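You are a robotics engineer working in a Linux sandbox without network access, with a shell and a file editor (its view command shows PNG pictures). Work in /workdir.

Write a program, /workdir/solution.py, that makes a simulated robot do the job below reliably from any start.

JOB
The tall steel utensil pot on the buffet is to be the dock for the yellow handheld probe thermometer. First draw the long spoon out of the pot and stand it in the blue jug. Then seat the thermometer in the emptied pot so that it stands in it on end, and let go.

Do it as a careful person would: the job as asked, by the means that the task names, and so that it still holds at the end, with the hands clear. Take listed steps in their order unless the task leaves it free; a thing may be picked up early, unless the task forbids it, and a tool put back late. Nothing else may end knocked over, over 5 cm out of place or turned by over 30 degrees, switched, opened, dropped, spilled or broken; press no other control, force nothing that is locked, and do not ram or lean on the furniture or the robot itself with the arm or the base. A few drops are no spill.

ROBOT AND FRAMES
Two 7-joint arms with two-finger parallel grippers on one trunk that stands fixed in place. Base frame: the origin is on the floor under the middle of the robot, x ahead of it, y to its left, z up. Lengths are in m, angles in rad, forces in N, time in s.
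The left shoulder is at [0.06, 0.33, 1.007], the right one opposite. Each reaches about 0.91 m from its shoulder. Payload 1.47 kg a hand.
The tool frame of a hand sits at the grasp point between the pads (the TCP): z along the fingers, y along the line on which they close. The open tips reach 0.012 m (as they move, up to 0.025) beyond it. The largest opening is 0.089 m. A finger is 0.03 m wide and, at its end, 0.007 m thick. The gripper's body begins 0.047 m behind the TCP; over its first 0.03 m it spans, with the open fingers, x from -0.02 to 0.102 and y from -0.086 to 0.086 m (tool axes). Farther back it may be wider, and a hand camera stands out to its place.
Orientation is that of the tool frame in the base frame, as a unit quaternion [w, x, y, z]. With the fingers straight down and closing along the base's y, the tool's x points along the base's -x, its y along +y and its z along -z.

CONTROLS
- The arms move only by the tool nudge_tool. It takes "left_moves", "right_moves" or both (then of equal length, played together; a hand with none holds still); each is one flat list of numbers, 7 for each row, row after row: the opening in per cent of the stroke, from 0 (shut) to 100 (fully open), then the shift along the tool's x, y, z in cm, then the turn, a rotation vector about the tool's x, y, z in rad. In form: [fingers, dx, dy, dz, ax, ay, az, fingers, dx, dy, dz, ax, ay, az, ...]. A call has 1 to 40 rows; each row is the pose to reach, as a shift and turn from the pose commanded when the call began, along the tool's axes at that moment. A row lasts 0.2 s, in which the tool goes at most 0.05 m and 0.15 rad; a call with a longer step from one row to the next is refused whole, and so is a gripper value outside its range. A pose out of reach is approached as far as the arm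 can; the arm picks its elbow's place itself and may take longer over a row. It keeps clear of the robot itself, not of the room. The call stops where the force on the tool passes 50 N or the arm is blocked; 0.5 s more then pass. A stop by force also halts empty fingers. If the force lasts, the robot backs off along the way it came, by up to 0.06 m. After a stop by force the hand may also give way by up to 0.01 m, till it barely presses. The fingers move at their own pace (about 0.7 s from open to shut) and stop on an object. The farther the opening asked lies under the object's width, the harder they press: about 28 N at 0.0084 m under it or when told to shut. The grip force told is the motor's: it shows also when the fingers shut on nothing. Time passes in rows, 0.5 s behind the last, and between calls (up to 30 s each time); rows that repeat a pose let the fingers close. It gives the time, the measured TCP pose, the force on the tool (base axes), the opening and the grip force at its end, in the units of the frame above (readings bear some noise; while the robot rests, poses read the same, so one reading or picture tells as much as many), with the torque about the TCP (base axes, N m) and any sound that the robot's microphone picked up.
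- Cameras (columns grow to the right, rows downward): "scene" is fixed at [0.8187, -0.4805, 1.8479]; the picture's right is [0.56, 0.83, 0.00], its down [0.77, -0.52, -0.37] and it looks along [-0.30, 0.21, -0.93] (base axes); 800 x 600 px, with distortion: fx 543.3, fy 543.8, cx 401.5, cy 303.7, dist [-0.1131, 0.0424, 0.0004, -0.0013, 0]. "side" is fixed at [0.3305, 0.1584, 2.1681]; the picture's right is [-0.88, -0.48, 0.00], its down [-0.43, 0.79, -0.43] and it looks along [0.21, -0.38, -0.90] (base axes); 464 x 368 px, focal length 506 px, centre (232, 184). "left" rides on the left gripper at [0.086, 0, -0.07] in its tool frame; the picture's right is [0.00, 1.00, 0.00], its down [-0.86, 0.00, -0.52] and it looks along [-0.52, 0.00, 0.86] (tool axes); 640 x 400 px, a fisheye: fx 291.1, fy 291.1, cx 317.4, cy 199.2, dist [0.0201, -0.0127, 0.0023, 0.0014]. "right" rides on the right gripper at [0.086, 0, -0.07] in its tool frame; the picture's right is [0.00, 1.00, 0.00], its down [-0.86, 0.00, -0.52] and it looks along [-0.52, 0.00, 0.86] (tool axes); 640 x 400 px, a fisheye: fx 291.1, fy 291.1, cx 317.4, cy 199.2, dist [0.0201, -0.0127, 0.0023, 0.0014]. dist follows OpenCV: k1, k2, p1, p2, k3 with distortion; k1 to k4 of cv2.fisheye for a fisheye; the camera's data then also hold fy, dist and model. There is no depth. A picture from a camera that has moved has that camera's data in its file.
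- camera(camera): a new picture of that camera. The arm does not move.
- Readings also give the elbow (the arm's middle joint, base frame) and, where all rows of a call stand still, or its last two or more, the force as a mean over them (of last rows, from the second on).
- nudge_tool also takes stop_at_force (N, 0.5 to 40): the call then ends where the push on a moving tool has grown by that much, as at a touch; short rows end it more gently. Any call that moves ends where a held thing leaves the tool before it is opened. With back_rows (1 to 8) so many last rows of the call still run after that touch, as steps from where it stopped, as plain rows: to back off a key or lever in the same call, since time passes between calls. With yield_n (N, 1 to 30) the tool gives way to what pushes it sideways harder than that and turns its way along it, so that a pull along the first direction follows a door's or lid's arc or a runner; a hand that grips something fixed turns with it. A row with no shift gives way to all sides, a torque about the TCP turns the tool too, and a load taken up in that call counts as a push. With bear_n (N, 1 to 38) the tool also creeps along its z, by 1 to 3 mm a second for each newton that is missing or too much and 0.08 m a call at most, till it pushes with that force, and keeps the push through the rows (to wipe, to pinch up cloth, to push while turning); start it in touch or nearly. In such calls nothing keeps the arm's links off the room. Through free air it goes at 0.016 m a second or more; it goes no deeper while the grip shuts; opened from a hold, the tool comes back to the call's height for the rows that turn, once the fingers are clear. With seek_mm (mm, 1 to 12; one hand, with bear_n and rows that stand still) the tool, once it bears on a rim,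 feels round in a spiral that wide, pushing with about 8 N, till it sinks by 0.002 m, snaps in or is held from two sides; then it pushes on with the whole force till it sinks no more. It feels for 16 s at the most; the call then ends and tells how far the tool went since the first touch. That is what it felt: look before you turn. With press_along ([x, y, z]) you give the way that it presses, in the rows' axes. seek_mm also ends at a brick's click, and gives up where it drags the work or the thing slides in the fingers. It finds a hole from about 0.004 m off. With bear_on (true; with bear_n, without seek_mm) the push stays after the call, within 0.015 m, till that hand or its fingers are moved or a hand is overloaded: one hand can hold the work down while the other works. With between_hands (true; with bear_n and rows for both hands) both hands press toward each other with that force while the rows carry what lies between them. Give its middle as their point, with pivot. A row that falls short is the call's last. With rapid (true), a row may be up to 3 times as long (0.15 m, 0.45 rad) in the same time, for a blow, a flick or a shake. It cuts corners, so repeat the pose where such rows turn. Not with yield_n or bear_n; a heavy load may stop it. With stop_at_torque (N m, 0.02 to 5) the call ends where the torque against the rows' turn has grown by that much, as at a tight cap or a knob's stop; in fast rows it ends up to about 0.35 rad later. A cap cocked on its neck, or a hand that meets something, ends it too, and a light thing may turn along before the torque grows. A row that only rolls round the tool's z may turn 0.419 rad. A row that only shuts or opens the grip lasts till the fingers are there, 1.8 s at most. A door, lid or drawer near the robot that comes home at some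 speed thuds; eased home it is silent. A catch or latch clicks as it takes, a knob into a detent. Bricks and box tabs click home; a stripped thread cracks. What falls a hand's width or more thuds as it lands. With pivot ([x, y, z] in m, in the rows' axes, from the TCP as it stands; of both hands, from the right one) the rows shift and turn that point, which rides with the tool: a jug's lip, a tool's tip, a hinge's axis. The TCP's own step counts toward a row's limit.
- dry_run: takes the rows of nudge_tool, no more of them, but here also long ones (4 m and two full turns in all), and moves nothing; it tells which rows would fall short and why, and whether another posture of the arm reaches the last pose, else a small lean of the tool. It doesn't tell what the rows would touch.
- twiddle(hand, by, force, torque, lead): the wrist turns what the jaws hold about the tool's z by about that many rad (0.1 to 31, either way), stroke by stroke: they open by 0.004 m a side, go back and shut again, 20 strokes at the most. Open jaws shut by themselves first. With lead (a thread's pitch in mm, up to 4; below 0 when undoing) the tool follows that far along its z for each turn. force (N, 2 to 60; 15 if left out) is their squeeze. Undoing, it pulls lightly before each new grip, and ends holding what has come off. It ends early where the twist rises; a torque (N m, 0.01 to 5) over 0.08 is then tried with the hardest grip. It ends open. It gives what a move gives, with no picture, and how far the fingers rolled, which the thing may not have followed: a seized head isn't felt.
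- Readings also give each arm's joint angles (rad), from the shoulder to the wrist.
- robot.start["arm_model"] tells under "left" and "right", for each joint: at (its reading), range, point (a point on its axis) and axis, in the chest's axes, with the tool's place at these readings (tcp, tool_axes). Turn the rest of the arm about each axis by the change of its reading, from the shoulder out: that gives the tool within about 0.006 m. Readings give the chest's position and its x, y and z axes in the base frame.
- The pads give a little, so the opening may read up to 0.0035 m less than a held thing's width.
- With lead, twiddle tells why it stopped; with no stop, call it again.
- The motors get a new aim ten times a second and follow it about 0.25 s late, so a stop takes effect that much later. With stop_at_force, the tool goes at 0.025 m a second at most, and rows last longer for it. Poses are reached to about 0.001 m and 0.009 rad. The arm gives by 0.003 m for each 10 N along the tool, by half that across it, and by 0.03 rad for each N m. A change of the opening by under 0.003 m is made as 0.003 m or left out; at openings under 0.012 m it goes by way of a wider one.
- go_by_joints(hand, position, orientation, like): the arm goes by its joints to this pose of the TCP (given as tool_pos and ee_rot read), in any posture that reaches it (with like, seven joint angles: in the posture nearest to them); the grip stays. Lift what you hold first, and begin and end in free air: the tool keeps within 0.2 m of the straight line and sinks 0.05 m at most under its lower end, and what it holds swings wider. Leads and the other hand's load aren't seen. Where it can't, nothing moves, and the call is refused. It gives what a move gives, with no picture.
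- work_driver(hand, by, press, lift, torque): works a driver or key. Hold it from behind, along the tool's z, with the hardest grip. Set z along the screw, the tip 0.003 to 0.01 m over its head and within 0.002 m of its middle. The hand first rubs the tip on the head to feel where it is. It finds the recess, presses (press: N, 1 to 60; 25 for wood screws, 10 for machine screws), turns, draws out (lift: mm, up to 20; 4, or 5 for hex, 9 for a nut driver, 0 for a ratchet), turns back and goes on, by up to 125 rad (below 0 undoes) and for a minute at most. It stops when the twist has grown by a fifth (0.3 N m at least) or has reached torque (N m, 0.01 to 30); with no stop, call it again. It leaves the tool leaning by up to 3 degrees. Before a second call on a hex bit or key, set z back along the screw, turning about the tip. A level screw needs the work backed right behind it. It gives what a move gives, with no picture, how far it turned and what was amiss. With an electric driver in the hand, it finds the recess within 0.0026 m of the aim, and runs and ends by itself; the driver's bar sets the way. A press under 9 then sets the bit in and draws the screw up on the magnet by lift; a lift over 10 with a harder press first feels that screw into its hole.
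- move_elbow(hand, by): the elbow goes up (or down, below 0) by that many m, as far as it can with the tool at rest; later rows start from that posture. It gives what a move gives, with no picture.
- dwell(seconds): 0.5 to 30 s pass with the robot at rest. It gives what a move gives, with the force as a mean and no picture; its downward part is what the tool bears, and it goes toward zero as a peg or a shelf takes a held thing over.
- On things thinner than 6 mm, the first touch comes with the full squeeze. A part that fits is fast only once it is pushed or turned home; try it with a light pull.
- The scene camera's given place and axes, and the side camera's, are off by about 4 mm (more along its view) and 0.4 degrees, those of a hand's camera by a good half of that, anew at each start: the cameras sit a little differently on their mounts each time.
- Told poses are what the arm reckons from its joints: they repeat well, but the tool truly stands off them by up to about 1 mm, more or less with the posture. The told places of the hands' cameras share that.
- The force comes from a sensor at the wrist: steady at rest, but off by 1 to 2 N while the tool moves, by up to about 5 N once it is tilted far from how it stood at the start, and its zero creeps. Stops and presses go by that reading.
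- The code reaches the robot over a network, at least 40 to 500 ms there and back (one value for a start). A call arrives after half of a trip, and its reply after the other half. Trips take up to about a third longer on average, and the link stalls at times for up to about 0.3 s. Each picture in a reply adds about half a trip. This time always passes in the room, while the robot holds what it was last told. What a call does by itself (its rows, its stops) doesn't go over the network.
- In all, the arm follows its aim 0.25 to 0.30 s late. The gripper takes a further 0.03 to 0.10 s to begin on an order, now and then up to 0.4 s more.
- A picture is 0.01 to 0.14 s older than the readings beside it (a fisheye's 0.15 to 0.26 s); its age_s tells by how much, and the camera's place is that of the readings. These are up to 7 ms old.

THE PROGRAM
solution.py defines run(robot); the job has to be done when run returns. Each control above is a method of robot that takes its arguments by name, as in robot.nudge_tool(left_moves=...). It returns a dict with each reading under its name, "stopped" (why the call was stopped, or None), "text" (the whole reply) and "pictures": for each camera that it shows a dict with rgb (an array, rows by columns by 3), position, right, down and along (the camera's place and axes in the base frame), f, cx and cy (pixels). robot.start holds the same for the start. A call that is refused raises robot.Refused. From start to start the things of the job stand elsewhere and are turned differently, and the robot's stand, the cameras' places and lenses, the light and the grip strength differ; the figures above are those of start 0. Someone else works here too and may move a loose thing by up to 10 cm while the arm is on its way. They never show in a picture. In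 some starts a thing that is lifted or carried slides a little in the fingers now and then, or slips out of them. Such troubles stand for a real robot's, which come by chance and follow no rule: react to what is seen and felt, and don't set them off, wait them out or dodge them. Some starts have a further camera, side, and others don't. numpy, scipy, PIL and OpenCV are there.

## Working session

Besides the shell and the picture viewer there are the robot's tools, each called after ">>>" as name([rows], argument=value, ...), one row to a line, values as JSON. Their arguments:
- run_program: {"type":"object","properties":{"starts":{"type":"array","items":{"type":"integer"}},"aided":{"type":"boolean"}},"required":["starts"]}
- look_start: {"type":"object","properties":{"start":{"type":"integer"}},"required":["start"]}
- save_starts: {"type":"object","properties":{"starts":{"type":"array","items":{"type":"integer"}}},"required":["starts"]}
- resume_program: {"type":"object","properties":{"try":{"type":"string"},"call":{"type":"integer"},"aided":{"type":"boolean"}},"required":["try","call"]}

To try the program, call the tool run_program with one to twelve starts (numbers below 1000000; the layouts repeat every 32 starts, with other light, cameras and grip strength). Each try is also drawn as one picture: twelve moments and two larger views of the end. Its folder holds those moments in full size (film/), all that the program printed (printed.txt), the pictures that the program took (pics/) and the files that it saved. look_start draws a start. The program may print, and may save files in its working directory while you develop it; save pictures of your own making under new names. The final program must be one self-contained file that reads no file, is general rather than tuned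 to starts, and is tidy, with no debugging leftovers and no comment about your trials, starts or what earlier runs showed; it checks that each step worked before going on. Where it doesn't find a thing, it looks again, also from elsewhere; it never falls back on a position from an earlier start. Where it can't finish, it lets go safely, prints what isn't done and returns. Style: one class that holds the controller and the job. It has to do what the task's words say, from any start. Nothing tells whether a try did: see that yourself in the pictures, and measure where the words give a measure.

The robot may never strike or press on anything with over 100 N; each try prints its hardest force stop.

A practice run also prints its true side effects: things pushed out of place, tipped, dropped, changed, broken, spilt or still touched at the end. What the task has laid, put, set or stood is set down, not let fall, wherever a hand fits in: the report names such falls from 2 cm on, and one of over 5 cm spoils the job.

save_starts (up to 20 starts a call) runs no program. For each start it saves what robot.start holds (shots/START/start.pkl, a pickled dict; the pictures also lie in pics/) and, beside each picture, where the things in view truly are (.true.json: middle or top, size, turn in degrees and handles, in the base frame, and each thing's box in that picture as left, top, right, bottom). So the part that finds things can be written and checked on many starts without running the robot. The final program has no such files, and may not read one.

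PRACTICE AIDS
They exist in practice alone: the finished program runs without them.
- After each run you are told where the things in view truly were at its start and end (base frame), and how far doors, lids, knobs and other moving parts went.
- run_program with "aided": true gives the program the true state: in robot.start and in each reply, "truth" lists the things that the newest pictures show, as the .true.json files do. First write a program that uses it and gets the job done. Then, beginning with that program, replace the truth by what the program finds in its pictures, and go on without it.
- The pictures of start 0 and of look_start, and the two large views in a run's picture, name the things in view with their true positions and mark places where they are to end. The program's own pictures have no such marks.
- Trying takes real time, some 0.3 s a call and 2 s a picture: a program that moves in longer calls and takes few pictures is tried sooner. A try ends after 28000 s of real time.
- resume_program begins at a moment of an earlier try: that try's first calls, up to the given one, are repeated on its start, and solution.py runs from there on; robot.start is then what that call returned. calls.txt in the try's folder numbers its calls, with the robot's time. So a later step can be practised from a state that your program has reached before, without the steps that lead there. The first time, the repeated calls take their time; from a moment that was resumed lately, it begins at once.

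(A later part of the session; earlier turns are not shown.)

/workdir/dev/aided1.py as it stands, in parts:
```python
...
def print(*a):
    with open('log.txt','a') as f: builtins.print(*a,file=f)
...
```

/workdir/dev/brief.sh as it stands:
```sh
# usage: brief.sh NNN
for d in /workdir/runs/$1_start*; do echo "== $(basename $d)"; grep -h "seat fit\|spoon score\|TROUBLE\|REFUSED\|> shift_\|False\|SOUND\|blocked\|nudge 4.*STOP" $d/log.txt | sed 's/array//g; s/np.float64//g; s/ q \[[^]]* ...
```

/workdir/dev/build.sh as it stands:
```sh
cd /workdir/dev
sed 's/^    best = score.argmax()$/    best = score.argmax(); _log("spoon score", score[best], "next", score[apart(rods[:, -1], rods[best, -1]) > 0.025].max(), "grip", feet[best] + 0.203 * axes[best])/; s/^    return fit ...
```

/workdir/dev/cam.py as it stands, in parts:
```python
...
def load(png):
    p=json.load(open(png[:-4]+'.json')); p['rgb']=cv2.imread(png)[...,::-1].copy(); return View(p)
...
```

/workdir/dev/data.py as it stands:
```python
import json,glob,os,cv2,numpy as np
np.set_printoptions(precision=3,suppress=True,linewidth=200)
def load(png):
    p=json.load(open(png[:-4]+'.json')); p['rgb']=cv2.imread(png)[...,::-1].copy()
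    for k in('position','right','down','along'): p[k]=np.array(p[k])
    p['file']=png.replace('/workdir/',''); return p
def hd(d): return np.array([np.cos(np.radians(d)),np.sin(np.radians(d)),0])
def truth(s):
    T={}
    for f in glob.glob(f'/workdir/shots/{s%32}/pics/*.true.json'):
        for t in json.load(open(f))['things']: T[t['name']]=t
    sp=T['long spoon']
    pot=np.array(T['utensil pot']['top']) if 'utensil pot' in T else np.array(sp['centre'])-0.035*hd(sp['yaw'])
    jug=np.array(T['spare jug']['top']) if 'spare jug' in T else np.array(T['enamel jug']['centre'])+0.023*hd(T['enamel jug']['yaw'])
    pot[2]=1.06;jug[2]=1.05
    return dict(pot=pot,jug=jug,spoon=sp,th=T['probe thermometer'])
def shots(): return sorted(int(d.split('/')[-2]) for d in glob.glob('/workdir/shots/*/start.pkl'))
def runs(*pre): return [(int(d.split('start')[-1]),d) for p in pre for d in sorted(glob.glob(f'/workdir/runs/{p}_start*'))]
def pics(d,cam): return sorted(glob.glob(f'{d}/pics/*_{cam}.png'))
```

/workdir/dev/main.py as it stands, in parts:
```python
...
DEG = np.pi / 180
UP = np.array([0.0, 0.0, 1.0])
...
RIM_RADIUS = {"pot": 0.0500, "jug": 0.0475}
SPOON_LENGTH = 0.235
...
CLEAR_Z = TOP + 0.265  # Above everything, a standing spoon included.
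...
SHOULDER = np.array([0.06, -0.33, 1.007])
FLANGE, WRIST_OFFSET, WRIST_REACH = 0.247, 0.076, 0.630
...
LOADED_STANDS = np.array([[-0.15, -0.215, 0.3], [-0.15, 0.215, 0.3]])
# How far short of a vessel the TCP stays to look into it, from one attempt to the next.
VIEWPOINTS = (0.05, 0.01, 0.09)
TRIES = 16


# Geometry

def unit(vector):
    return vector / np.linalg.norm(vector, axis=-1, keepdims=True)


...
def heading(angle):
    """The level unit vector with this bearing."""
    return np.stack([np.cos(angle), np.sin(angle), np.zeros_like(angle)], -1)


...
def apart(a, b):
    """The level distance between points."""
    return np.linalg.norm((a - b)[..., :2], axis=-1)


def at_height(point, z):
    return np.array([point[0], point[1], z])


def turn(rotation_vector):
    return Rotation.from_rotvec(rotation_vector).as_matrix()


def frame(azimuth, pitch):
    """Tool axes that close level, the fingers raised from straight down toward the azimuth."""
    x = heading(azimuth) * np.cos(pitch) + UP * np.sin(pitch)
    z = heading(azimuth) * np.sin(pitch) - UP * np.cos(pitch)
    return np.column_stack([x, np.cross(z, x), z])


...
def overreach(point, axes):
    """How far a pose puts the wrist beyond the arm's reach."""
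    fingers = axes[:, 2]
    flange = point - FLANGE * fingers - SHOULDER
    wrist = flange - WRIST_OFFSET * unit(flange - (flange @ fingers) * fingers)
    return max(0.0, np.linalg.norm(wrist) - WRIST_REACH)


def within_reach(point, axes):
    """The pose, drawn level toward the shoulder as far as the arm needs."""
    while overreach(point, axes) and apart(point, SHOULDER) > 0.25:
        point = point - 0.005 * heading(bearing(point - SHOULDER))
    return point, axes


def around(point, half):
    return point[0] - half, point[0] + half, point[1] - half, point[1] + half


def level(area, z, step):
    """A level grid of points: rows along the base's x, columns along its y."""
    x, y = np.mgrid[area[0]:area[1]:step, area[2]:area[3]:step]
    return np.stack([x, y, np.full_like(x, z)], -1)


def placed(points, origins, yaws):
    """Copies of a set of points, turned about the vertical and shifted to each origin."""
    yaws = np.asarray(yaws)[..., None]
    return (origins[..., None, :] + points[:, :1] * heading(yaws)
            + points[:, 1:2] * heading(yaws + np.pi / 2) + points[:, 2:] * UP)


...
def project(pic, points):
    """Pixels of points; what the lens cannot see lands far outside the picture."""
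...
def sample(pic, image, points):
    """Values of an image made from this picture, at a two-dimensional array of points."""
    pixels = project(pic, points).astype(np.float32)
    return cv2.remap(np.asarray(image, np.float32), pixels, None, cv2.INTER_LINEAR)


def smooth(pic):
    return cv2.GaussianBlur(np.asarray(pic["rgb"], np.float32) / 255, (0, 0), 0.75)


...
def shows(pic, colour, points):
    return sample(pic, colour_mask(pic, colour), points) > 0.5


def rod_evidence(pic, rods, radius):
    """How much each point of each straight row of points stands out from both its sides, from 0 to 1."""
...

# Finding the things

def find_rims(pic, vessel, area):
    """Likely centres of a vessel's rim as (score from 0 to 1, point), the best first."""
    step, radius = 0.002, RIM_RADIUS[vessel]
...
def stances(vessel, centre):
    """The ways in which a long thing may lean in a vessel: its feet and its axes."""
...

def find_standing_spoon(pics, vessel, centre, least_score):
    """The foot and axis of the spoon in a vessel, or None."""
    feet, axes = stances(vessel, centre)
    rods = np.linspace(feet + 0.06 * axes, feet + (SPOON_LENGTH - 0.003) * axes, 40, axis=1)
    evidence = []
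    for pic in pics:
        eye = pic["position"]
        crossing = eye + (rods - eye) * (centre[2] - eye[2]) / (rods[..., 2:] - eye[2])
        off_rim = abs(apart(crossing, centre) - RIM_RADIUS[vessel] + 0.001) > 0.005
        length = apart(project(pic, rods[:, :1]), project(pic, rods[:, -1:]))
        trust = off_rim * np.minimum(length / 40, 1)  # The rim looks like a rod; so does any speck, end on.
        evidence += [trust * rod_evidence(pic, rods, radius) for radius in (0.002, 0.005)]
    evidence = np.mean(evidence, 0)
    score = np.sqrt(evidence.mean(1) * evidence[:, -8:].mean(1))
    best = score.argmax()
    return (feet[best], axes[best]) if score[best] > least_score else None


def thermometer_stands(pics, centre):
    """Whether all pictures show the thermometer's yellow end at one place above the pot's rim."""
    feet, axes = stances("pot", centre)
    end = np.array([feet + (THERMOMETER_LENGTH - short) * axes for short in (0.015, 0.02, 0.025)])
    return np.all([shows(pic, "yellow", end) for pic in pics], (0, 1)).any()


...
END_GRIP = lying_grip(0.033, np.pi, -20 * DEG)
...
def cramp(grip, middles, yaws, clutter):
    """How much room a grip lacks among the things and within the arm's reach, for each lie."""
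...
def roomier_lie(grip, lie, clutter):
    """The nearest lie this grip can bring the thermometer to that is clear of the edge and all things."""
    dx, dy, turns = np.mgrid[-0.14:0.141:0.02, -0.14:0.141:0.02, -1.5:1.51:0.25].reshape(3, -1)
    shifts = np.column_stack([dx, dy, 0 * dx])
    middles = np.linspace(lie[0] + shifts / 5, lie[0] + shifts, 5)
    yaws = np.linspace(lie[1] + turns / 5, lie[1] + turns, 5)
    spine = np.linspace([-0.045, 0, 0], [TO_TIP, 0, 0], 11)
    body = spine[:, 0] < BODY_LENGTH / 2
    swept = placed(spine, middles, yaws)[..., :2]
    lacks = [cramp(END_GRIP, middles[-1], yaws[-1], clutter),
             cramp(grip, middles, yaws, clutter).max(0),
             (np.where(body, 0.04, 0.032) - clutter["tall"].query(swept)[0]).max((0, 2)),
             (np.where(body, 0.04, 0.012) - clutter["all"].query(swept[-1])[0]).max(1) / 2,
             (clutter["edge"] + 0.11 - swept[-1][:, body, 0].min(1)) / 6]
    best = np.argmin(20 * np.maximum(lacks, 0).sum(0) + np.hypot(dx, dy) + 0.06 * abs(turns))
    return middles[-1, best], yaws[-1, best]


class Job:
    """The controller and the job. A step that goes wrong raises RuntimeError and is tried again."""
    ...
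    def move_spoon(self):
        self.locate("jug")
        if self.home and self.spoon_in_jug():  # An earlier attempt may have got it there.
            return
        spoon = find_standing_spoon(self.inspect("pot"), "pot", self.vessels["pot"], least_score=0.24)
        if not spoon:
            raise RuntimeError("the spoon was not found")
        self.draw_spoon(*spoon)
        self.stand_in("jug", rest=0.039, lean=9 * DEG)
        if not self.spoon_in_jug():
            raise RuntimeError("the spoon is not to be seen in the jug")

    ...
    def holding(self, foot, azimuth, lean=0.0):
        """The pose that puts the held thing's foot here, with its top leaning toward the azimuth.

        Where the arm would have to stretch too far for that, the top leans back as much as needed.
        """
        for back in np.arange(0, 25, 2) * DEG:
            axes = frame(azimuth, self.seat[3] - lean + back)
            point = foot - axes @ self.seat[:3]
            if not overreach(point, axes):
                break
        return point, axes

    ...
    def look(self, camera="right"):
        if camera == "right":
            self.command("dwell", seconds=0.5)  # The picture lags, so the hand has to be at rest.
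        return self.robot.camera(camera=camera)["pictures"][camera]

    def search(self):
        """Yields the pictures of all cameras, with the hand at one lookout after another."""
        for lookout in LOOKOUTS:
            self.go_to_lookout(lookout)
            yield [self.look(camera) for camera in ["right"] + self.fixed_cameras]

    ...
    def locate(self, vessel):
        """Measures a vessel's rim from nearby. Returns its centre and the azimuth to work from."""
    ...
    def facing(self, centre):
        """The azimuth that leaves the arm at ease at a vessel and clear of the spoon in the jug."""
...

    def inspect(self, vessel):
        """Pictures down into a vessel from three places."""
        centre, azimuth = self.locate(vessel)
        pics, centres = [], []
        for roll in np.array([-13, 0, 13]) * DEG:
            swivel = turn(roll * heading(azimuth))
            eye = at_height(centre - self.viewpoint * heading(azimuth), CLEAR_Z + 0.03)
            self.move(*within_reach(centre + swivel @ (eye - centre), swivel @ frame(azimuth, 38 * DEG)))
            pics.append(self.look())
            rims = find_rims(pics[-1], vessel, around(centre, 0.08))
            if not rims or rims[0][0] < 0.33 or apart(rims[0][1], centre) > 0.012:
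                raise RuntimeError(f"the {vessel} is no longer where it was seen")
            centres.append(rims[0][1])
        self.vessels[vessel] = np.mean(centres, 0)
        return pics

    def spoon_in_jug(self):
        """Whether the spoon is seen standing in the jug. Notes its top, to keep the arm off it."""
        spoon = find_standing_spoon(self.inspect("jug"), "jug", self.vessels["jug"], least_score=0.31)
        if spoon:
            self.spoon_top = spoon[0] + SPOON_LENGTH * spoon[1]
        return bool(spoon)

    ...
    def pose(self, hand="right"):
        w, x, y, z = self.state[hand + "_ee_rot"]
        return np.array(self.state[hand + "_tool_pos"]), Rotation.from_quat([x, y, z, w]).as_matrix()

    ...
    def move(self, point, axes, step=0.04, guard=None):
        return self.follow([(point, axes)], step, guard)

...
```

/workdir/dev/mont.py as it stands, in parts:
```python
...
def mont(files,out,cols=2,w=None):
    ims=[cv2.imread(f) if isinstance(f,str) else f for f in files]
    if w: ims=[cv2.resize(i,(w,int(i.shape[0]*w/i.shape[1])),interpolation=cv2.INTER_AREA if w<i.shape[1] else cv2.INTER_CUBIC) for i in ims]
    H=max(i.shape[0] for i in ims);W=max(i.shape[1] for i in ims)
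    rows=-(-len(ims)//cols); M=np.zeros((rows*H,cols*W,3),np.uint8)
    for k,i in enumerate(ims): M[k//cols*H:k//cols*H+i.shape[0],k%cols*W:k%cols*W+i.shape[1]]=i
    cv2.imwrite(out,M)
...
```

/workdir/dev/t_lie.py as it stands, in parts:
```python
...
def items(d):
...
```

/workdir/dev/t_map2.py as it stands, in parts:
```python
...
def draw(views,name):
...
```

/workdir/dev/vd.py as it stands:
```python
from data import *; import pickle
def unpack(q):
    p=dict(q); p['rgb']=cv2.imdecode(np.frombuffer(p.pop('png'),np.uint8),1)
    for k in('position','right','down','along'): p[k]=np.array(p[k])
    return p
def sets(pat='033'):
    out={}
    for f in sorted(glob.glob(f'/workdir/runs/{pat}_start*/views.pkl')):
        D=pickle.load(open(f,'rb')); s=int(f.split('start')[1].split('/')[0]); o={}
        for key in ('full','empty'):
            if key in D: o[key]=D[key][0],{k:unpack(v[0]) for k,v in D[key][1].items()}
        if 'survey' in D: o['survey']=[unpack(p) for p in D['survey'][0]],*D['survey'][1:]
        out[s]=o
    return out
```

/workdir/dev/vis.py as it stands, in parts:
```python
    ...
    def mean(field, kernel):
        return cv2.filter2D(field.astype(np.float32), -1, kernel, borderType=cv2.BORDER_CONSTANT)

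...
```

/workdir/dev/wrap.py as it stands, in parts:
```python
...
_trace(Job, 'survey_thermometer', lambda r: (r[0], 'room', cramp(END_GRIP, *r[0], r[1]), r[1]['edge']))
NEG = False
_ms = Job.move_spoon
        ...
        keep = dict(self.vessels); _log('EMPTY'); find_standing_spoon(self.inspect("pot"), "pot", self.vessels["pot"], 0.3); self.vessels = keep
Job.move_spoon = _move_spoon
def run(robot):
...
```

```bash
cd /workdir/dev; cat > t_sc3.py <<'E'
import pickle,numpy as np,itertools
R=pickle.load(open('/tmp/R.pkl','rb')); starts=[28,60,5,21,10,4,26,29]
A,B,C=.04,.12,.19
T3=[(A,-14),(A,0),(A,14)]
SETS={'6':[(A,r) for r in(-28,-14,0,14,28)]+[(C,0)],'4n':T3+[(C,0)],'5b':T3+[(C,-14),(C,14)],'5c':T3+[(B,-28),(B,28)],'5d':T3+[(B,0),(C,0)],'6b':T3+[(C,-14),(C,0),(C,14)],'6c':T3+[(B,-28),(B,28),(C,0)]}
res=[]
for n,ks in SETS.items():
  pre={}
  for key,(o,e,_) in R.items():
    t=np.array([o[k]['off']*np.float32(o[k]['ln']) for k in ks]); ev=t*np.float32([o[k]['ev'] for k in ks])
    pre[key]=[(ev[:,:,sl].mean((0,2)),t[:,:,sl].mean((0,2))) for sl in(np.s_[:],np.s_[-8:])],np.array([o[k]['gl'] for k in ks]),np.array([o[k]['off'][:,-1] for k in ks])
  for pr,h,gw,gm in itertools.product((.15,.5),(.15,.3),(1,2),('off','all')):
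    def score(key):
        (a,b),g,w=pre[key]; m=lambda x:x[0]*(1+pr)/(x[1]+pr); g=g/(g+h)
        g=m(((g*w).mean(0),w.mean(0))) if gm=='off' else g.mean(0)
        return (m(a)*m(b)*g**gw)**(1/(2+gw))
    out=[];tr=[];ph=[];rat=[]
    for s in starts:
        e=R[s,'full'][1]; sc=score((s,'full')); em=score((s,'empty')).max(); nx=sc[e>.022].max(); t=sc[e<.008].max()
        out.append('%2.0f/%2.0f/%2.0f %1.0f|'%(100*t,100*nx,100*em,1000*e[sc.argmax()])); tr.append(t);ph+=[em,nx];rat.append(t/nx)
    res.append((min(tr)/max(ph),min(rat),np.mean(rat),n,pr,h,gw,gm,' '.join(out)))
for r in sorted(res,key=lambda r:-r[0]*r[1])[:14]: print('%.2f %.2f %.2f'%r[:3],*r[3:])
E
python3 t_sc3.py
```

```text
1.49 1.82 2.02 6c 0.5 0.3 2 off 35/18/21 2| 36/19/19 2| 41/20/21 2| 45/18/18 2| 42/23/20 2| 37/19/17 3| 45/21/18 3| 34/18/17 3|
1.50 1.77 2.03 6c 0.15 0.3 2 off 39/18/21 2| 39/20/21 2| 41/21/22 2| 46/18/18 2| 43/24/20 2| 37/21/18 3| 45/21/19 3| 36/19/19 3|
1.43 1.80 2.04 6b 0.5 0.3 2 off 35/19/19 2| 36/20/21 2| 43/21/19 2| 45/17/18 2| 39/20/19 2| 32/18/15 2| 41/19/19 3| 30/15/15 1|
1.46 1.74 1.92 6c 0.5 0.15 2 off 40/22/25 2| 41/23/24 2| 47/24/25 2| 51/22/21 2| 48/27/24 2| 43/23/21 3| 53/26/22 3| 41/23/22 3|
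1.45 1.71 2.04 6b 0.15 0.3 2 off 38/20/20 2| 40/21/21 2| 44/22/20 2| 46/17/19 2| 40/21/20 2| 32/19/16 2| 41/20/19 3| 32/15/15 1|
1.51 1.64 1.90 6c 0.15 0.15 2 off 44/23/26 2| 45/24/25 2| 48/25/26 2| 53/22/22 3| 49/29/24 2| 43/26/22 3| 53/27/23 3| 43/23/24 3|
1.47 1.67 1.87 6c 0.15 0.3 1 off 35/21/23 2| 36/21/23 2| 39/22/22 2| 45/19/18 3| 41/24/20 2| 38/22/20 3| 46/23/21 3| 36/19/20 3|
1.39 1.71 1.96 5b 0.15 0.3 2 off 37/21/22 2| 39/23/23 2| 47/23/21 2| 46/17/21 2| 42/23/20 2| 34/19/17 2| 40/20/20 3| 33/17/16 2|
1.36 1.67 1.87 5c 0.15 0.3 2 off 36/21/25 2| 38/23/25 2| 43/23/22 2| 46/21/21 2| 44/26/22 2| 41/21/23 3| 47/22/23 1| 37/20/22 3|
1.34 1.67 1.90 6b 0.5 0.15 2 off 41/24/23 2| 42/24/25 2| 49/26/24 2| 52/21/21 2| 46/25/23 2| 38/23/19 2| 48/24/24 3| 35/19/19 3|
1.43 1.56 1.75 6c 0.15 0.15 1 off 39/25/27 2| 40/25/26 2| 43/26/25 2| 50/22/20 3| 45/27/23 2| 42/27/23 3| 51/27/24 3| 41/23/23 3|
1.39 1.60 2.05 6 0.15 0.3 2 off 40/19/20 2| 38/19/20 2| 44/20/21 2| 47/17/17 3| 43/20/19 3| 36/21/20 2| 38/21/21 3| 29/18/16 2|
1.38 1.61 1.91 6b 0.15 0.15 2 off 44/24/24 2| 46/25/26 2| 51/27/25 2| 52/22/23 2| 47/26/24 2| 38/23/19 2| 48/25/24 3| 37/19/19 3|
1.34 1.66 1.97 5b 0.5 0.3 2 off 34/20/22 2| 36/22/23 2| 45/22/20 2| 46/17/20 2| 41/22/19 2| 34/19/17 2| 40/20/20 3| 31/16/16 2|
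```

```bash
cd /workdir/dev; python3 - <<'E'
s=open('main.py').read()
def rep(a,b):
    global s
    assert s.count(a)==1,a
    s=s.replace(a,b)
rep('''# How far short of a vessel the TCP stays to look into it, from one attempt to the next.
VIEWPOINTS = (0.05, 0.01, 0.09)
''','''# How far short of a vessel the TCP stays to look into it, from one attempt to the next.
VIEWPOINTS = (0.04, 0.01, 0.07)
# Views of a vessel: how much farther back than the viewpoint, and how far swung to the side.
STEEP_VIEWS = [(0.0, -14 * DEG), (0.0, 0.0), (0.0, 14 * DEG)]
SLANT_VIEWS = [(0.08, 28 * DEG), (0.15, 0.0), (0.08, -28 * DEG)]
''')
rep('''

# Finding the things
''','''

def glint_evidence(pic, points):
    """How much each point shines out of its surroundings, from 0 to 1."""
    shine = cv2.morphologyEx(np.sqrt(smooth(pic)).min(-1), cv2.MORPH_TOPHAT, np.ones((9, 9)))
    glint = sample(pic, cv2.dilate(shine, np.ones((3, 3))), points)
    return glint / (glint + 0.3)


# Finding the things
''')
a=s.index('def find_standing_spoon'); b=s.index('def thermometer_stands')
s=s[:a]+'''def find_standing_spoon(pics, vessel, centre, least_score):
    """The foot and axis of the spoon in a vessel, or None. It shows as a rod with a glinting end."""
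    feet, axes = stances(vessel, centre)
    rods = np.linspace(feet + 0.06 * axes, feet + SPOON_LENGTH * axes, 41, axis=1)
    evidence = weight = 0
    for pic in pics:
        eye = pic["position"]
        crossing = eye + (rods - eye) * (centre[2] - eye[2]) / (rods[..., 2:] - eye[2])
        trust = np.float32(abs(apart(crossing, centre) - RIM_RADIUS[vessel] + 0.001) > 0.005)
        length = apart(project(pic, rods[:, :1]), project(pic, rods[:, -1:]))
        trust[:, :-1] *= np.minimum(length / 40, 1)  # The rim looks like a rod; so does any speck, end on.
        rod = np.mean([rod_evidence(pic, rods[:, :-1], radius) for radius in (0.002, 0.005)], 0)
        evidence += trust * np.hstack([rod, glint_evidence(pic, rods[:, -1:])])
        weight += 0.87 * trust + 0.13
    whole, handle, end = (evidence[:, part].sum(1) / weight[:, part].sum(1)
                          for part in np.s_[:-1, -9:-1, -1:])
    score = np.cbrt(whole * handle * end)
    best = score.argmax()
    return (feet[best], axes[best]) if score[best] > least_score else None


'''+s[b:]
rep('''        spoon = find_standing_spoon(self.inspect("pot"), "pot", self.vessels["pot"], least_score=0.24)
''','''        pics = self.inspect("pot") + [self.look_into("pot", *view)[0] for view in SLANT_VIEWS]
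        spoon = find_standing_spoon(pics, "pot", self.vessels["pot"], least_score=0.27)
''')
a=s.index('    def inspect(self'); b=s.index('    def spoon_in_jug')
s=s[:a]+'''    def inspect(self, vessel):
        """Pictures down into a vessel, which also give a finer measure of its place."""
        self.locate(vessel)
        pics, centres = zip(*[self.look_into(vessel, *view) for view in STEEP_VIEWS])
        self.vessels[vessel] = np.mean(centres, 0)
        return list(pics)

    def look_into(self, vessel, back, roll):
        """A picture of a vessel that the hand is near, and the centre of the rim that it shows."""
        centre = self.vessels[vessel]
        azimuth = self.facing(centre)
        stand = placed(np.array([[-self.viewpoint - back, -0.14 * np.tan(roll), 0]]), centre, azimuth)[0]
        axes = turn(roll * heading(azimuth)) @ frame(azimuth, 42 * DEG)
        self.move(*within_reach(at_height(stand, CLEAR_Z + 0.04), axes))
        pic = self.look()
        rims = find_rims(pic, vessel, around(centre, 0.08))
        if not rims or rims[0][0] < 0.3 or apart(rims[0][1], centre) > 0.012:
            raise RuntimeError(f"the {vessel} is no longer where it was seen")
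        return pic, rims[0][1]

'''+s[b:]
open('main.py','w').write(s)
E
cat > t_sc4.py <<'E'
from vd import *; import main as V, time
src=open('main.py').read().replace("    best = score.argmax()\n","    best = score.argmax(); print('%.2f/%.2f'%(score[best],score[apart(rods[:, -1], rods[best, -1]) > 0.025].max()),end=' ')\n"); G={}; exec(src,G)
S=sets()
for s in S:
  print(s,end=': ')
  for key in('full','empty'):
    c,P=S[s][key]; ps=[P[k] for k in[(.04,-14),(.04,0),(.04,14),(.12,28),(.19,0),(.12,-28)]]
    c=np.mean([V.find_rims(p,'pot',V.around(c,.08))[0][1] for p in ps[:3]],0); t=time.process_time()
    G['find_standing_spoon'](ps,'pot',c,.27)
  print(round(time.process_time()-t,1))
E
python3 t_sc4.py
cat > t_map3.py <<'E'
from vd import *; from t_map2 import *
S=sets(sys.argv[1]); ims=[]
for s in map(int,sys.argv[2:]): ims.append(draw(S[s]['survey'][0],str(s))[1])
mont(ims,'a.png',3,500)
E
cat > t_w.py <<'E'
from vd import *; import main as V; from mont import mont
S=sets(); ims=[]
for s in (60,4,29):
  P,lie,_=S[s]['survey']; A=V.around(np.array([.53,-.33-.1*(s==29),0]),.16); g=V.level(A,.905,.001)
  for p in P[:2]:
    im=(V.sample(p,V.smooth(p),g)[...,::-1]*255).astype(np.uint8); ims.append(im.copy()); im[~V.shows(p,'wood',g)]=(255,255,0); ims.append(im)
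mont(ims,'a.png',4)
E
python3 t_w.py
```

```text
10: 0.41/0.24 0.19/0.17 1.9
21: 0.46/0.19 0.19/0.18 2.2
26: 0.45/0.23 0.21/0.19 2.0
28: 0.34/0.21 0.24/0.19 2.0
29: 0.36/0.19 0.20/0.18 2.2
4: 0.38/0.25 0.23/0.17 2.2
5: 0.38/0.21 0.22/0.20 2.1
60: 0.36/0.21 0.23/0.18 2.1
```

View /workdir/dev/a.png

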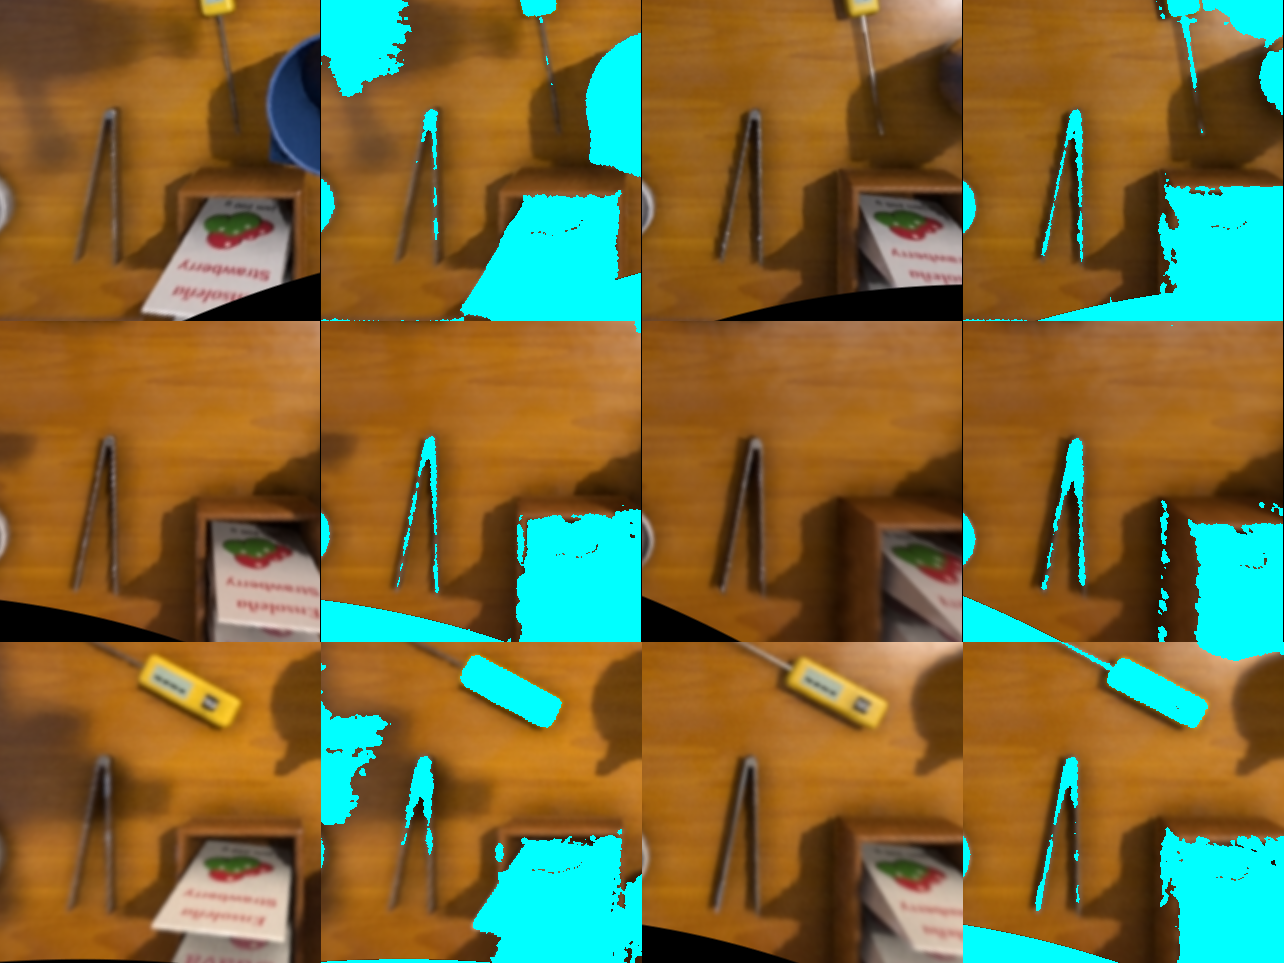

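```bash
cd /workdir/dev; python3 - <<'E'
s=open('main.py').read()
def rep(a,b):
    global s
    assert s.count(a)==1,a
    s=s.replace(a,b)
rep('''    """The nearest lie this grip can bring the thermometer to that is clear of the edge and all things."""
''','''    """The nearest lie this grip can bring the thermometer to that is clear of the edge and all things.

    On its way it gives tall things a wide berth, as their wooden parts are missing from the map.
    """
''')
rep('''    middles = np.linspace(lie[0] + shifts / 5, lie[0] + shifts, 5)
    yaws = np.linspace(lie[1] + turns / 5, lie[1] + turns, 5)
''','''    middles = np.linspace(lie[0] + shifts / 6, lie[0] + shifts, 6)
    yaws = np.linspace(lie[1] + turns / 6, lie[1] + turns, 6)
''')
rep('''    lacks = [cramp(END_GRIP, middles[-1], yaws[-1], clutter),
''','''    room = clutter["tall"].query(swept)[0]
    berth = np.minimum(clutter["tall"].query(placed(spine, *lie)[:, :2])[0], 0.055)
    lacks = [cramp(END_GRIP, middles[-1], yaws[-1], clutter),
''')
rep('''             (np.where(body, 0.04, 0.032) - clutter["tall"].query(swept)[0]).max((0, 2)),
''','''             (np.where(body, 0.04, 0.032) - room).max((0, 2)),
             (berth - room).max((0, 2)),
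''')
open('main.py','w').write(s)
E
python3 t_map3.py 033 28 60 26 21 5 29
cat > gaps.py <<'E'
from data import *; import re,sys,ast
for s,d in runs(*sys.argv[1:]):
    if not os.path.exists(d+'/log.txt'): continue
    L=open(d+'/log.txt').read()
    if "> stand_in ['pot']" not in L: continue
    L=L[L.rindex("> stand_in ['pot']"):]
    try:
        m=re.search(r"< locate \['pot'\] \(array\((\[.*?\])\), (?:np.float64\()?([-\d.]+)",L); c=np.array(ast.literal_eval(m[1])); a=hd(np.degrees(float(m[2]))); l=np.array([-a[1],a[0],0])
        i=L.index('> over_vessel'); pos=lambda t:np.array(ast.literal_eval(re.findall(r" t [\d.]+ (\[.*?\])",t)[-1]))
        th=lambda t:[ast.literal_eval(x) for x in re.findall(r"\('probe thermometer', .*?\)",t)]
        p0=pos(L[:i]); p1=pos(L[:L.index('> release')]); T=th(L[i:]); t0,t1=T[0],T[-1]
    except Exception as e: print(s,'?'); continue
    pot=truth(s)['pot']
    def rim(t,sh=0):
        ax=-hd(t[2])*np.cos(np.radians(t[3]))+[0,0,np.sin(np.radians(t[3]))]; m=np.array(t[1])+sh; return m+ax*(1.06-m[2])/ax[2]-pot
    r=rim(t0,p1-p0); e=rim(t1)
    print(d.split('/')[-1],'d %.2f cen %+.1f %+.1f step %.1f held %d at rim %.1f %+.1f -> %d at %.1f %+.1f'%(np.hypot(*(pot[:2]-[.06,-.33])),1e3*(c-pot)@a,1e3*(c-pot)@l,1e3*(p1-p0)@a,90-t0[3],1e3*r@a,1e3*r@l,90-t1[3],1e3*e@a,1e3*e@l))
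E
python3 gaps.py 023 024 025 026 028 030
```

```text
024_start0 d 0.77 cen +0.3 -0.4 step 12.4 held 5 at rim 34.9 -0.2 -> 6 at 36.0 +0.9
024_start12 d 0.73 cen +2.7 -2.4 step 11.9 held 5 at rim 37.6 -4.9 -> 8 at 42.2 +0.3
024_start17 d 0.78 cen -1.7 -3.1 step 11.6 held 5 at rim 33.9 -2.2 -> 6 at 37.4 -2.1
024_start18 d 0.74 cen -0.3 -0.8 step 11.1 held 0 at rim 24.6 -1.8 -> -1 at 25.4 -0.9
024_start40 d 0.65 cen +2.7 -0.5 step 11.6 held 5 at rim 34.1 -0.7 -> 6 at 37.1 -1.8
024_start50 d 0.74 cen +2.4 -1.6 step 10.9 held 4 at rim 37.8 -2.2 -> 5 at 37.2 -2.6
025_start65 d 0.76 cen +0.4 -1.7 step 12.7 held 5 at rim 35.0 +0.5 -> 5 at 34.7 +0.4
025_start66 d 0.66 cen +0.2 -0.5 step 13.6 held 5 at rim 35.1 -0.6 -> 5 at 35.9 -1.1
025_start67 d 0.61 cen +2.0 -3.5 step 11.8 held 5 at rim 29.3 -1.6 -> 27 at 33.5 -0.6
025_start68 d 0.79 cen +0.8 -6.6 step 11.6 held 4 at rim 34.8 -1.9 -> 4 at 35.4 -1.2
025_start69 d 0.75 cen -1.6 -0.5 step 11.9 held 5 at rim 34.3 +0.4 -> 5 at 35.3 -0.1
025_start71 d 0.73 cen +4.4 -1.6 step 12.7 held 5 at rim 34.9 -2.6 -> 6 at 35.6 +0.5
025_start74 d 0.68 cen -1.1 -3.2 step 12.0 held 5 at rim 33.7 -1.5 -> 5 at 34.6 -0.8
025_start75 d 0.65 cen -0.6 -0.7 step 12.7 held 4 at rim 36.7 -0.3 -> 5 at 38.0 -2.5
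025_start77 d 0.71 cen +3.0 -0.1 step 12.4 held 5 at rim 34.8 +0.1 -> 5 at 36.3 +1.8
025_start78 d 0.60 cen -2.2 +2.1 step 12.0 held 4 at rim 34.3 +1.5 -> 4 at 34.0 +0.0
025_start80 d 0.76 cen -0.6 -1.6 step 12.0 held 4 at rim 32.4 -0.3 -> 5 at 34.7 +0.1
025_start83 d 0.64 cen +4.2 -3.3 step 11.5 held 4 at rim 32.7 -0.9 -> 5 at 35.9 -2.2
026_start100 d 0.79 cen +0.1 +1.8 step 12.2 held 5 at rim 35.4 +0.2 -> 6 at 35.3 -0.6
026_start106 d 0.68 cen +1.6 +0.9 step 11.9 held 6 at rim 33.6 -0.9 -> 6 at 34.8 -0.5
026_start113 d 0.78 cen -0.1 +1.8 step 12.6 held 5 at rim 37.6 +0.6 -> 5 at 38.9 -1.1
026_start98 d 0.66 cen -1.5 -1.3 step 11.4 held 5 at rim 32.5 -1.0 -> 7 at 37.6 -0.8
028_start0 d 0.77 cen +0.6 -0.4 step 11.2 held 4 at rim 35.8 -0.2 -> 5 at 36.0 +0.9
028_start18 d 0.74 cen -0.3 -0.9 step 11.7 held 4 at rim 33.0 -0.3 -> 5 at 34.7 -0.1
028_start20 d 0.64 cen +1.4 +0.1 step 10.9 held -4 at rim 31.1 +0.7 -> -5 at 30.7 -0.2
028_start21 d 0.72 cen +2.4 -0.9 step 12.2 held 5 at rim 35.5 +0.0 -> 5 at 36.2 +1.0
028_start25 d 0.56 cen -0.4 -2.2 step 13.5 held 5 at rim 36.3 -0.4 -> 5 at 36.4 -1.4
028_start74 d 0.68 cen -1.2 -3.2 step 12.0 held 4 at rim 36.0 -0.4 -> 5 at 36.0 -1.2
030_start28 d 0.85 cen -2.1 +1.3 step 8.7 held 7 at rim 28.0 -0.3 -> 28 at 35.4 -4.7
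030_start29 d 0.56 cen +1.7 -3.2 step 11.6 held 4 at rim 37.1 -0.7 -> 7 at 35.8 +0.8
```

View /workdir/dev/a.png

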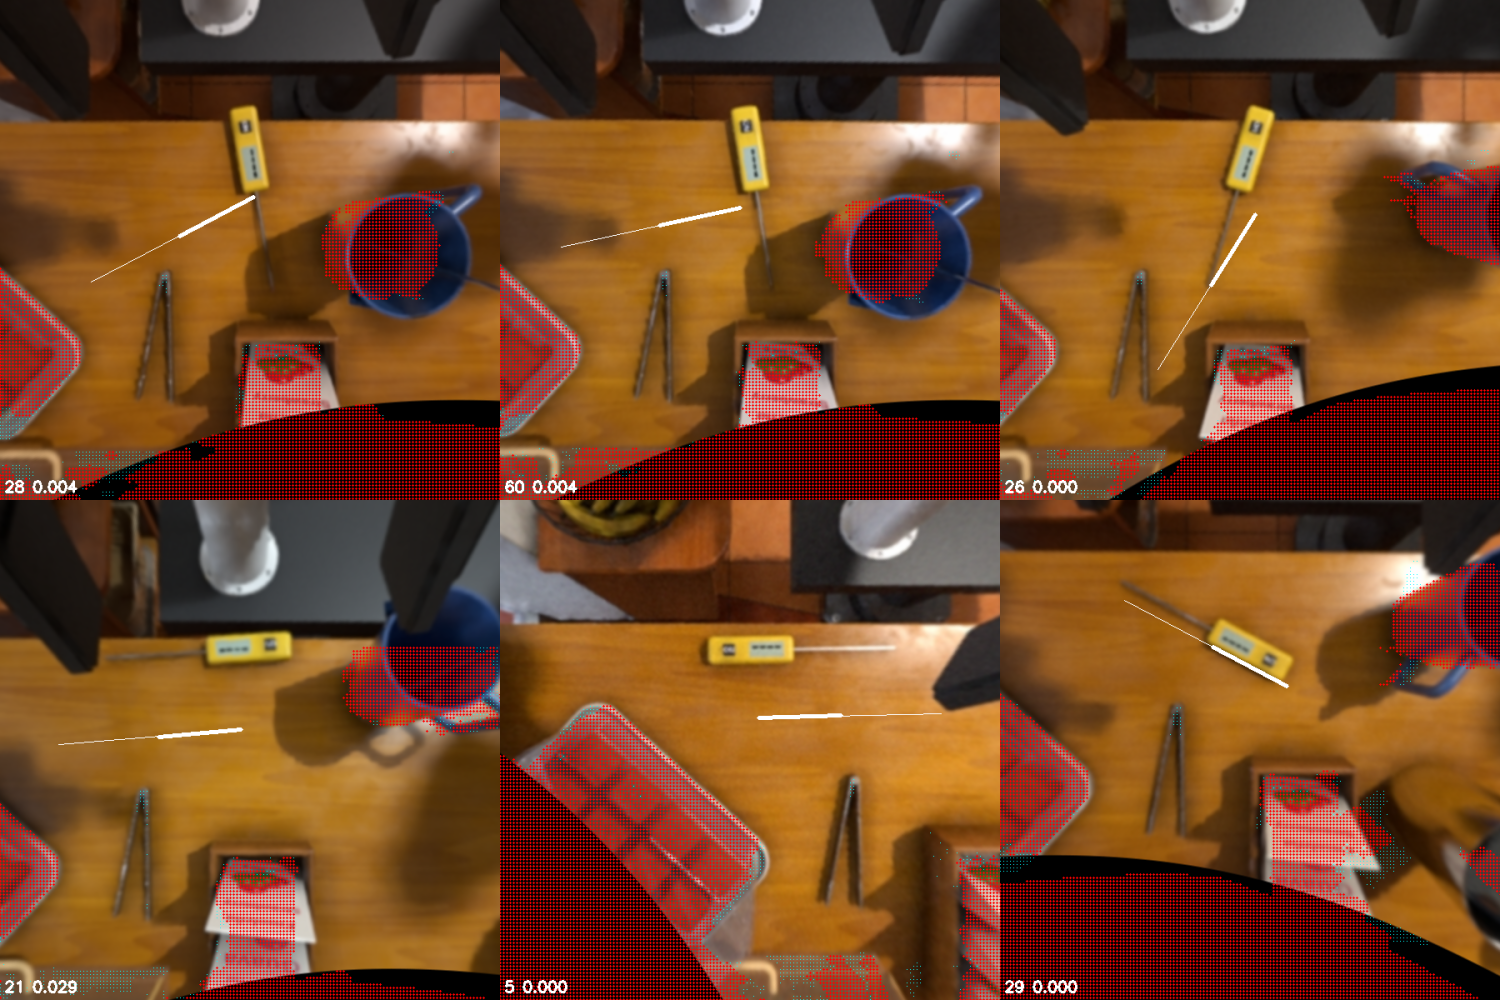

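```bash
cd /workdir/dev; sed -i 's/\[:, :2\])\[0\], 0.055)/[:, :2])[0], 0.06)/' main.py; grep -E "^(19|22|25|135|137|210|211|214|215|216) " ../runs/030_start28/log.txt | cut -c1-125; cat > t_r.py <<'E'
from data import *; from main import *; import pickle
c=np.array([.8475,-.009,1.06]); 
for az in (.5615,.48,.42,.387):
  a=heading(az)
  for p in (62,66,70):
    P=at_height(c+.0184*a,1.096); R=frame(az,p*DEG); f=R[:,2]; fl=P-FLANGE*f-SHOULDER; w=fl-WRIST_OFFSET*unit(fl-(fl@f)*f); print(az,p,round(np.linalg.norm(w),4),end=' | ')
  print()
m=pickle.load(open('../shots/28/start.pkl','rb'))['arm_model']['right']; print([j['range'] for j in m['joints']] if 'joints' in m else m)
E
python3 t_r.py
```

```text
19    nudge  t 23.1 [0.7383, -0.0242, 1.1963] q [0.51, 0.55, -0.05, 0.92, -0.22, 1.0, 0.02] F [-0.7, -0.4, 1.2] gap 0.0888 0.
22    nudge  t 26.2 [0.7463, -0.0506, 1.1939] q [0.36, 0.54, 0.04, 0.94, 0.0, 1.0, -0.03] F [0.0, 0.0, 0.1] gap 0.0888 0.0 el
25    nudge  t 28.4 [0.7581, -0.0763, 1.1921] q [0.2, 0.58, 0.13, 0.89, 0.22, 1.05, -0.1] F [0.1, 0.5, 0.2] gap 0.0888 0.0 el
135    nudge 4 t 160.9 [0.8518, 0.0406, 1.0959] q [0.56, 0.96, -0.23, 0.84, 0.53, 0.24, -0.59] F [0.2, 0.2, 0.2] gap 0.0452 0
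137    nudge  t 165.9 [0.8316, -0.017, 1.2892] q [0.53, 0.74, -0.19, 0.89, 0.7, 0.08, -0.58] F [0.2, 0.2, -0.2] gap 0.0027 24
210    nudge  t 286.6 [0.8228, -0.0251, 1.2902] q [0.39, 0.67, -0.04, 0.86, 0.59, 0.36, -0.6] F [0.1, 0.4, -0.5] gap 0.032 26
211    nudge 4 t 294.6 [0.852, -0.005, 1.1288] q [0.39, 0.83, 0.01, 0.95, 0.59, 0.27, -0.65] F [0.1, 0.3, -0.3] gap 0.032 27.
214    nudge  t 297.2 [0.8572, -0.0025, 1.1182] q [0.39, 0.86, 0.03, 0.94, 0.69, 0.22, -0.75] F [-0.1, 0.3, -0.6] gap 0.032 2
215    nudge 2 t 300.6 [0.86, -0.0015, 1.0962] q [0.39, 0.88, 0.03, 0.94, 0.68, 0.2, -0.75] F [0.1, 0.4, 0.9] gap 0.032 27.2 
216    nudge 2 t 301.8 [0.86, -0.0014, 1.0962] q [0.39, 0.88, 0.03, 0.94, 0.68, 0.2, -0.75] F [-0.1, 0.3, 1.0] gap 0.032 27.1
0.5615 62 0.6324 | 0.5615 66 0.6258 | 0.5615 70 0.6208 | 
0.48 62 0.6309 | 0.48 66 0.6244 | 0.48 70 0.6196 | 
0.42 62 0.6304 | 0.42 66 0.624 | 0.42 70 0.6192 | 
0.387 62 0.6303 | 0.387 66 0.6239 | 0.387 70 0.6192 | 
{'at': [1.18839, -0.68941, -0.43878, 1.92807, -0.28397, 1.84254, -2.38063], 'range': [[-3.05433, 3.05433], [-2.02458, 2.05949], [-3.05433, 3.05433], [-0.05236, 3.15905], [-3.05433, 3.05433], [-1.65806, 3.10669], [-3.05433, 3.05433]], 'point': [[0.06, -0.33, 0.0], [0.06, -0.33, 0.0], [-0.0095, -0.5029, 0.2261], [0.0248, -0.4772, 0.2563], [0.2639, -0.279, 0.4203], [0.2639, -0.279, 0.4203], [0.3189, -0.2264, 0.3234]], 'axis': [[0.0, 0.0, 1.0], [-0.9278, 0.3731, 0.0], [-0.2373, -0.5901, 0.7716], [-0.7176, 0.6419, 0.2702], [0.6964, 0.6651, 0.2695], [-0.6907, 0.7231, 0.0004], [0.0006, 0.0011, -1.0]], 'slides': [False, False, False, False, False, False, False], 'tcp': [0.319, -0.2262, 0.1736], 'tool_axes': [[-1.0, -0.0016, -0.0006], [-0.0016, 1.0, 0.0011], [0.0006, 0.0011, -1.0]]}
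```

```bash
cd /workdir/dev; cat main.py > ../solution.py; cat >> ../solution.py <<'E'

def run(robot):
    j = Job(robot); j.opening = 0; j.holds = True; j.seat = np.array([-0.1786, 0.0003, 0.0802, 72.6058 * DEG])
    print(robot.start['text'][:300])
    c = np.array([.8475, -.009, 1.06]); az = .5615; lean = 6.6 * DEG; a = heading(az)
    foot = c + .037 * a - .156 * (UP + np.tan(lean) * a)
    P, R = j.holding(foot + .018 * UP, az, lean)
    for i in range(4):
        p, r = j.pose(); print(np.round(1e3 * (p - P), 1), np.round(Rotation.from_matrix(R.T @ r).as_rotvec() / DEG, 2), j.state['right_joint angles'])
        j.move(P, R, step=.004)
E
```

```text
(no output)
```

>>> resume_program(try="030_start28", call=214, aided=true)

```text
start 28: the program ran to its end; ended at 301 s after 4 calls; force stops 0; side effects: probe is still touched; picture: runs/034_start28/film.png
truly, at the start (base frame, m): long spoon middle [0.819, -0.026, 1.02], turned -151.0 degrees; spare jug top [0.446, -0.148, 0.905], turned -52.0 degrees; probe thermometer middle [0.396, -0.269, 0.909], turned 9.0 degrees; utensil pot top [0.85, -0.009, 0.904], turned -171.0 degrees; margarine tub lid middle [0.468, 0.169, 0.961], turned -66.0 degrees; enamel jug middle [0.432, -0.13, 0.975], turned -52.0 degrees; thermometer button middle [0.312, -0.283, 0.921], slid to -0.0 (shut 0.0, open 0.003); cheese slice middle [0.349, 0.189, 0.927], turned 66.0 degrees; margarine tub middle [0.468, 0.169, 0.933], turned -66.0 degrees; cream cheese tub lid middle [0.468, 0.264, 0.981], turned -75.0 degrees; cheese slice middle [0.351, 0.187, 0.918], turned -12.0 degrees; cheese slice middle [0.361, 0.2, 0.921], turned 14.0 degrees; cheese slice middle [0.349, 0.209, 0.924], turned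 40.0 degrees; cheese slice middle [0.353, 0.187, 0.909], turned -90.0 degrees; cheese slice middle [0.347, 0.207, 0.915], turned -38.0 degrees; cheese slice middle [0.36, 0.204, 0.912], turned -64.0 degrees
truly, at the end (base frame, m): long spoon middle [0.458, -0.117, 1.019], turned -115.0 degrees; probe thermometer middle [0.869, 0.003, 1.036], turned -147.0 degrees; utensil pot top [0.85, -0.009, 0.904], turned -171.0 degrees; thermometer button middle [0.864, 0.0, 1.121], slid to -0.0 (shut 0.0, open 0.003); utensil pot middle [0.85, -0.009, 0.98], turned -171.0 degrees; toaster browning dial middle [0.74, 0.07, 0.938], turned to 100.0 degrees (shut 0.0, open 250.0); toaster lever middle [0.71, 0.168, 1.024], slid to -0.0 (shut 0.0, open 0.076); toaster middle [0.71, 0.186, 0.995], turned 0.0 degrees; toaster plug middle [0.919, 0.274, 0.975], turned -90.0 degrees; jam pouch middle [0.696, -0.239, 0.977], turned -96.0 degrees; jam pouch middle [0.644, -0.239, 0.977], turned -96.0 degrees; cream cheese tub lid middle [0.468, 0.264, 0.981], turned -75.0 degrees; toaster cord middle [0.868, 0.303, 0.909]; wooden caddy middle [0.642, -0.239, 0.93], turned -90.0 degrees; cheese slice middle [0.349, 0.189, 0.927], turned 66.0 degrees; cheese slice middle [0.349, 0.209, 0.924], turned 40.0 degrees
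truly, parts that move: thermometer button slides from 0 (shut) to 3 (open) mm: -0 at the start, -0 to -0 on the way, -0 at the end; toaster lever slides from 0 (shut) to 76 (open) mm: -0 at the start, -0 to -0 on the way, -0 at the end; toaster browning dial turns from 0 (shut) to 250 (open) degrees: 100 at the start, 100 to 100 on the way, 100 at the end; bread tongs arm turns from 0 (shut) to 14 (open) degrees: -0 at the start, -0 to -0 on the way, -0 at the end
time_s: 297.2
left_tool_pos: [0.3006, 0.2193, 1.299]
left_ee_rot: [0.001, 0.0, 1.0, 0.0]
left_ft_force: [0.3, 0.0, 0.4]
left_ft_torque: [0.01, 0.03, 0.0]
left_finger_gap: 0.0888
left_grasp_force: 0.1
left_joint angles: [0.667, -0.389, -0.133, 1.395, -0.061, 2.131, -2.63]
left_elbow: [0.0151, 0.3739,
[0.1 0.3 0.4] [ 0.19  0.01 -0.06] [0.389, 0.857, 0.028, 0.935, 0.688, 0.216, -0.754]
[ 0.3 -0.2 -0. ] [-0.37  0.03  0.13] [0.398, 0.857, 0.016, 0.939, 0.684, 0.211, -0.738]
[-0.7 -0.6 -0.2] [0.13 0.03 0.03] [0.387, 0.852, 0.033, 0.944, 0.689, 0.215, -0.759]
[ 0.3  0.  -0.3] [ 0.05 -0.15  0.01] [0.389, 0.859, 0.028, 0.935, 0.686, 0.216, -0.754]
```

```bash
cd /workdir/dev; python3 - <<'E'
s=open('main.py').read()
a='''            if not overreach(point, axes):
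                break
'''
assert s.count(a)==1
s=s.replace(a,'''            if overreach(point, axes) < 0.006:
                break
''')
open('main.py','w').write(s)
w=open('wrap.py').read()
i=w.index('    if NEG:\n'); j=w.index('Job.move_spoon = _move_spoon')
w=(w[:i]+w[j:]).replace('NEG = False','NEG = True')
open('wrap.py','w').write(w)
E
sh build.sh
```

```text
(no output)
```

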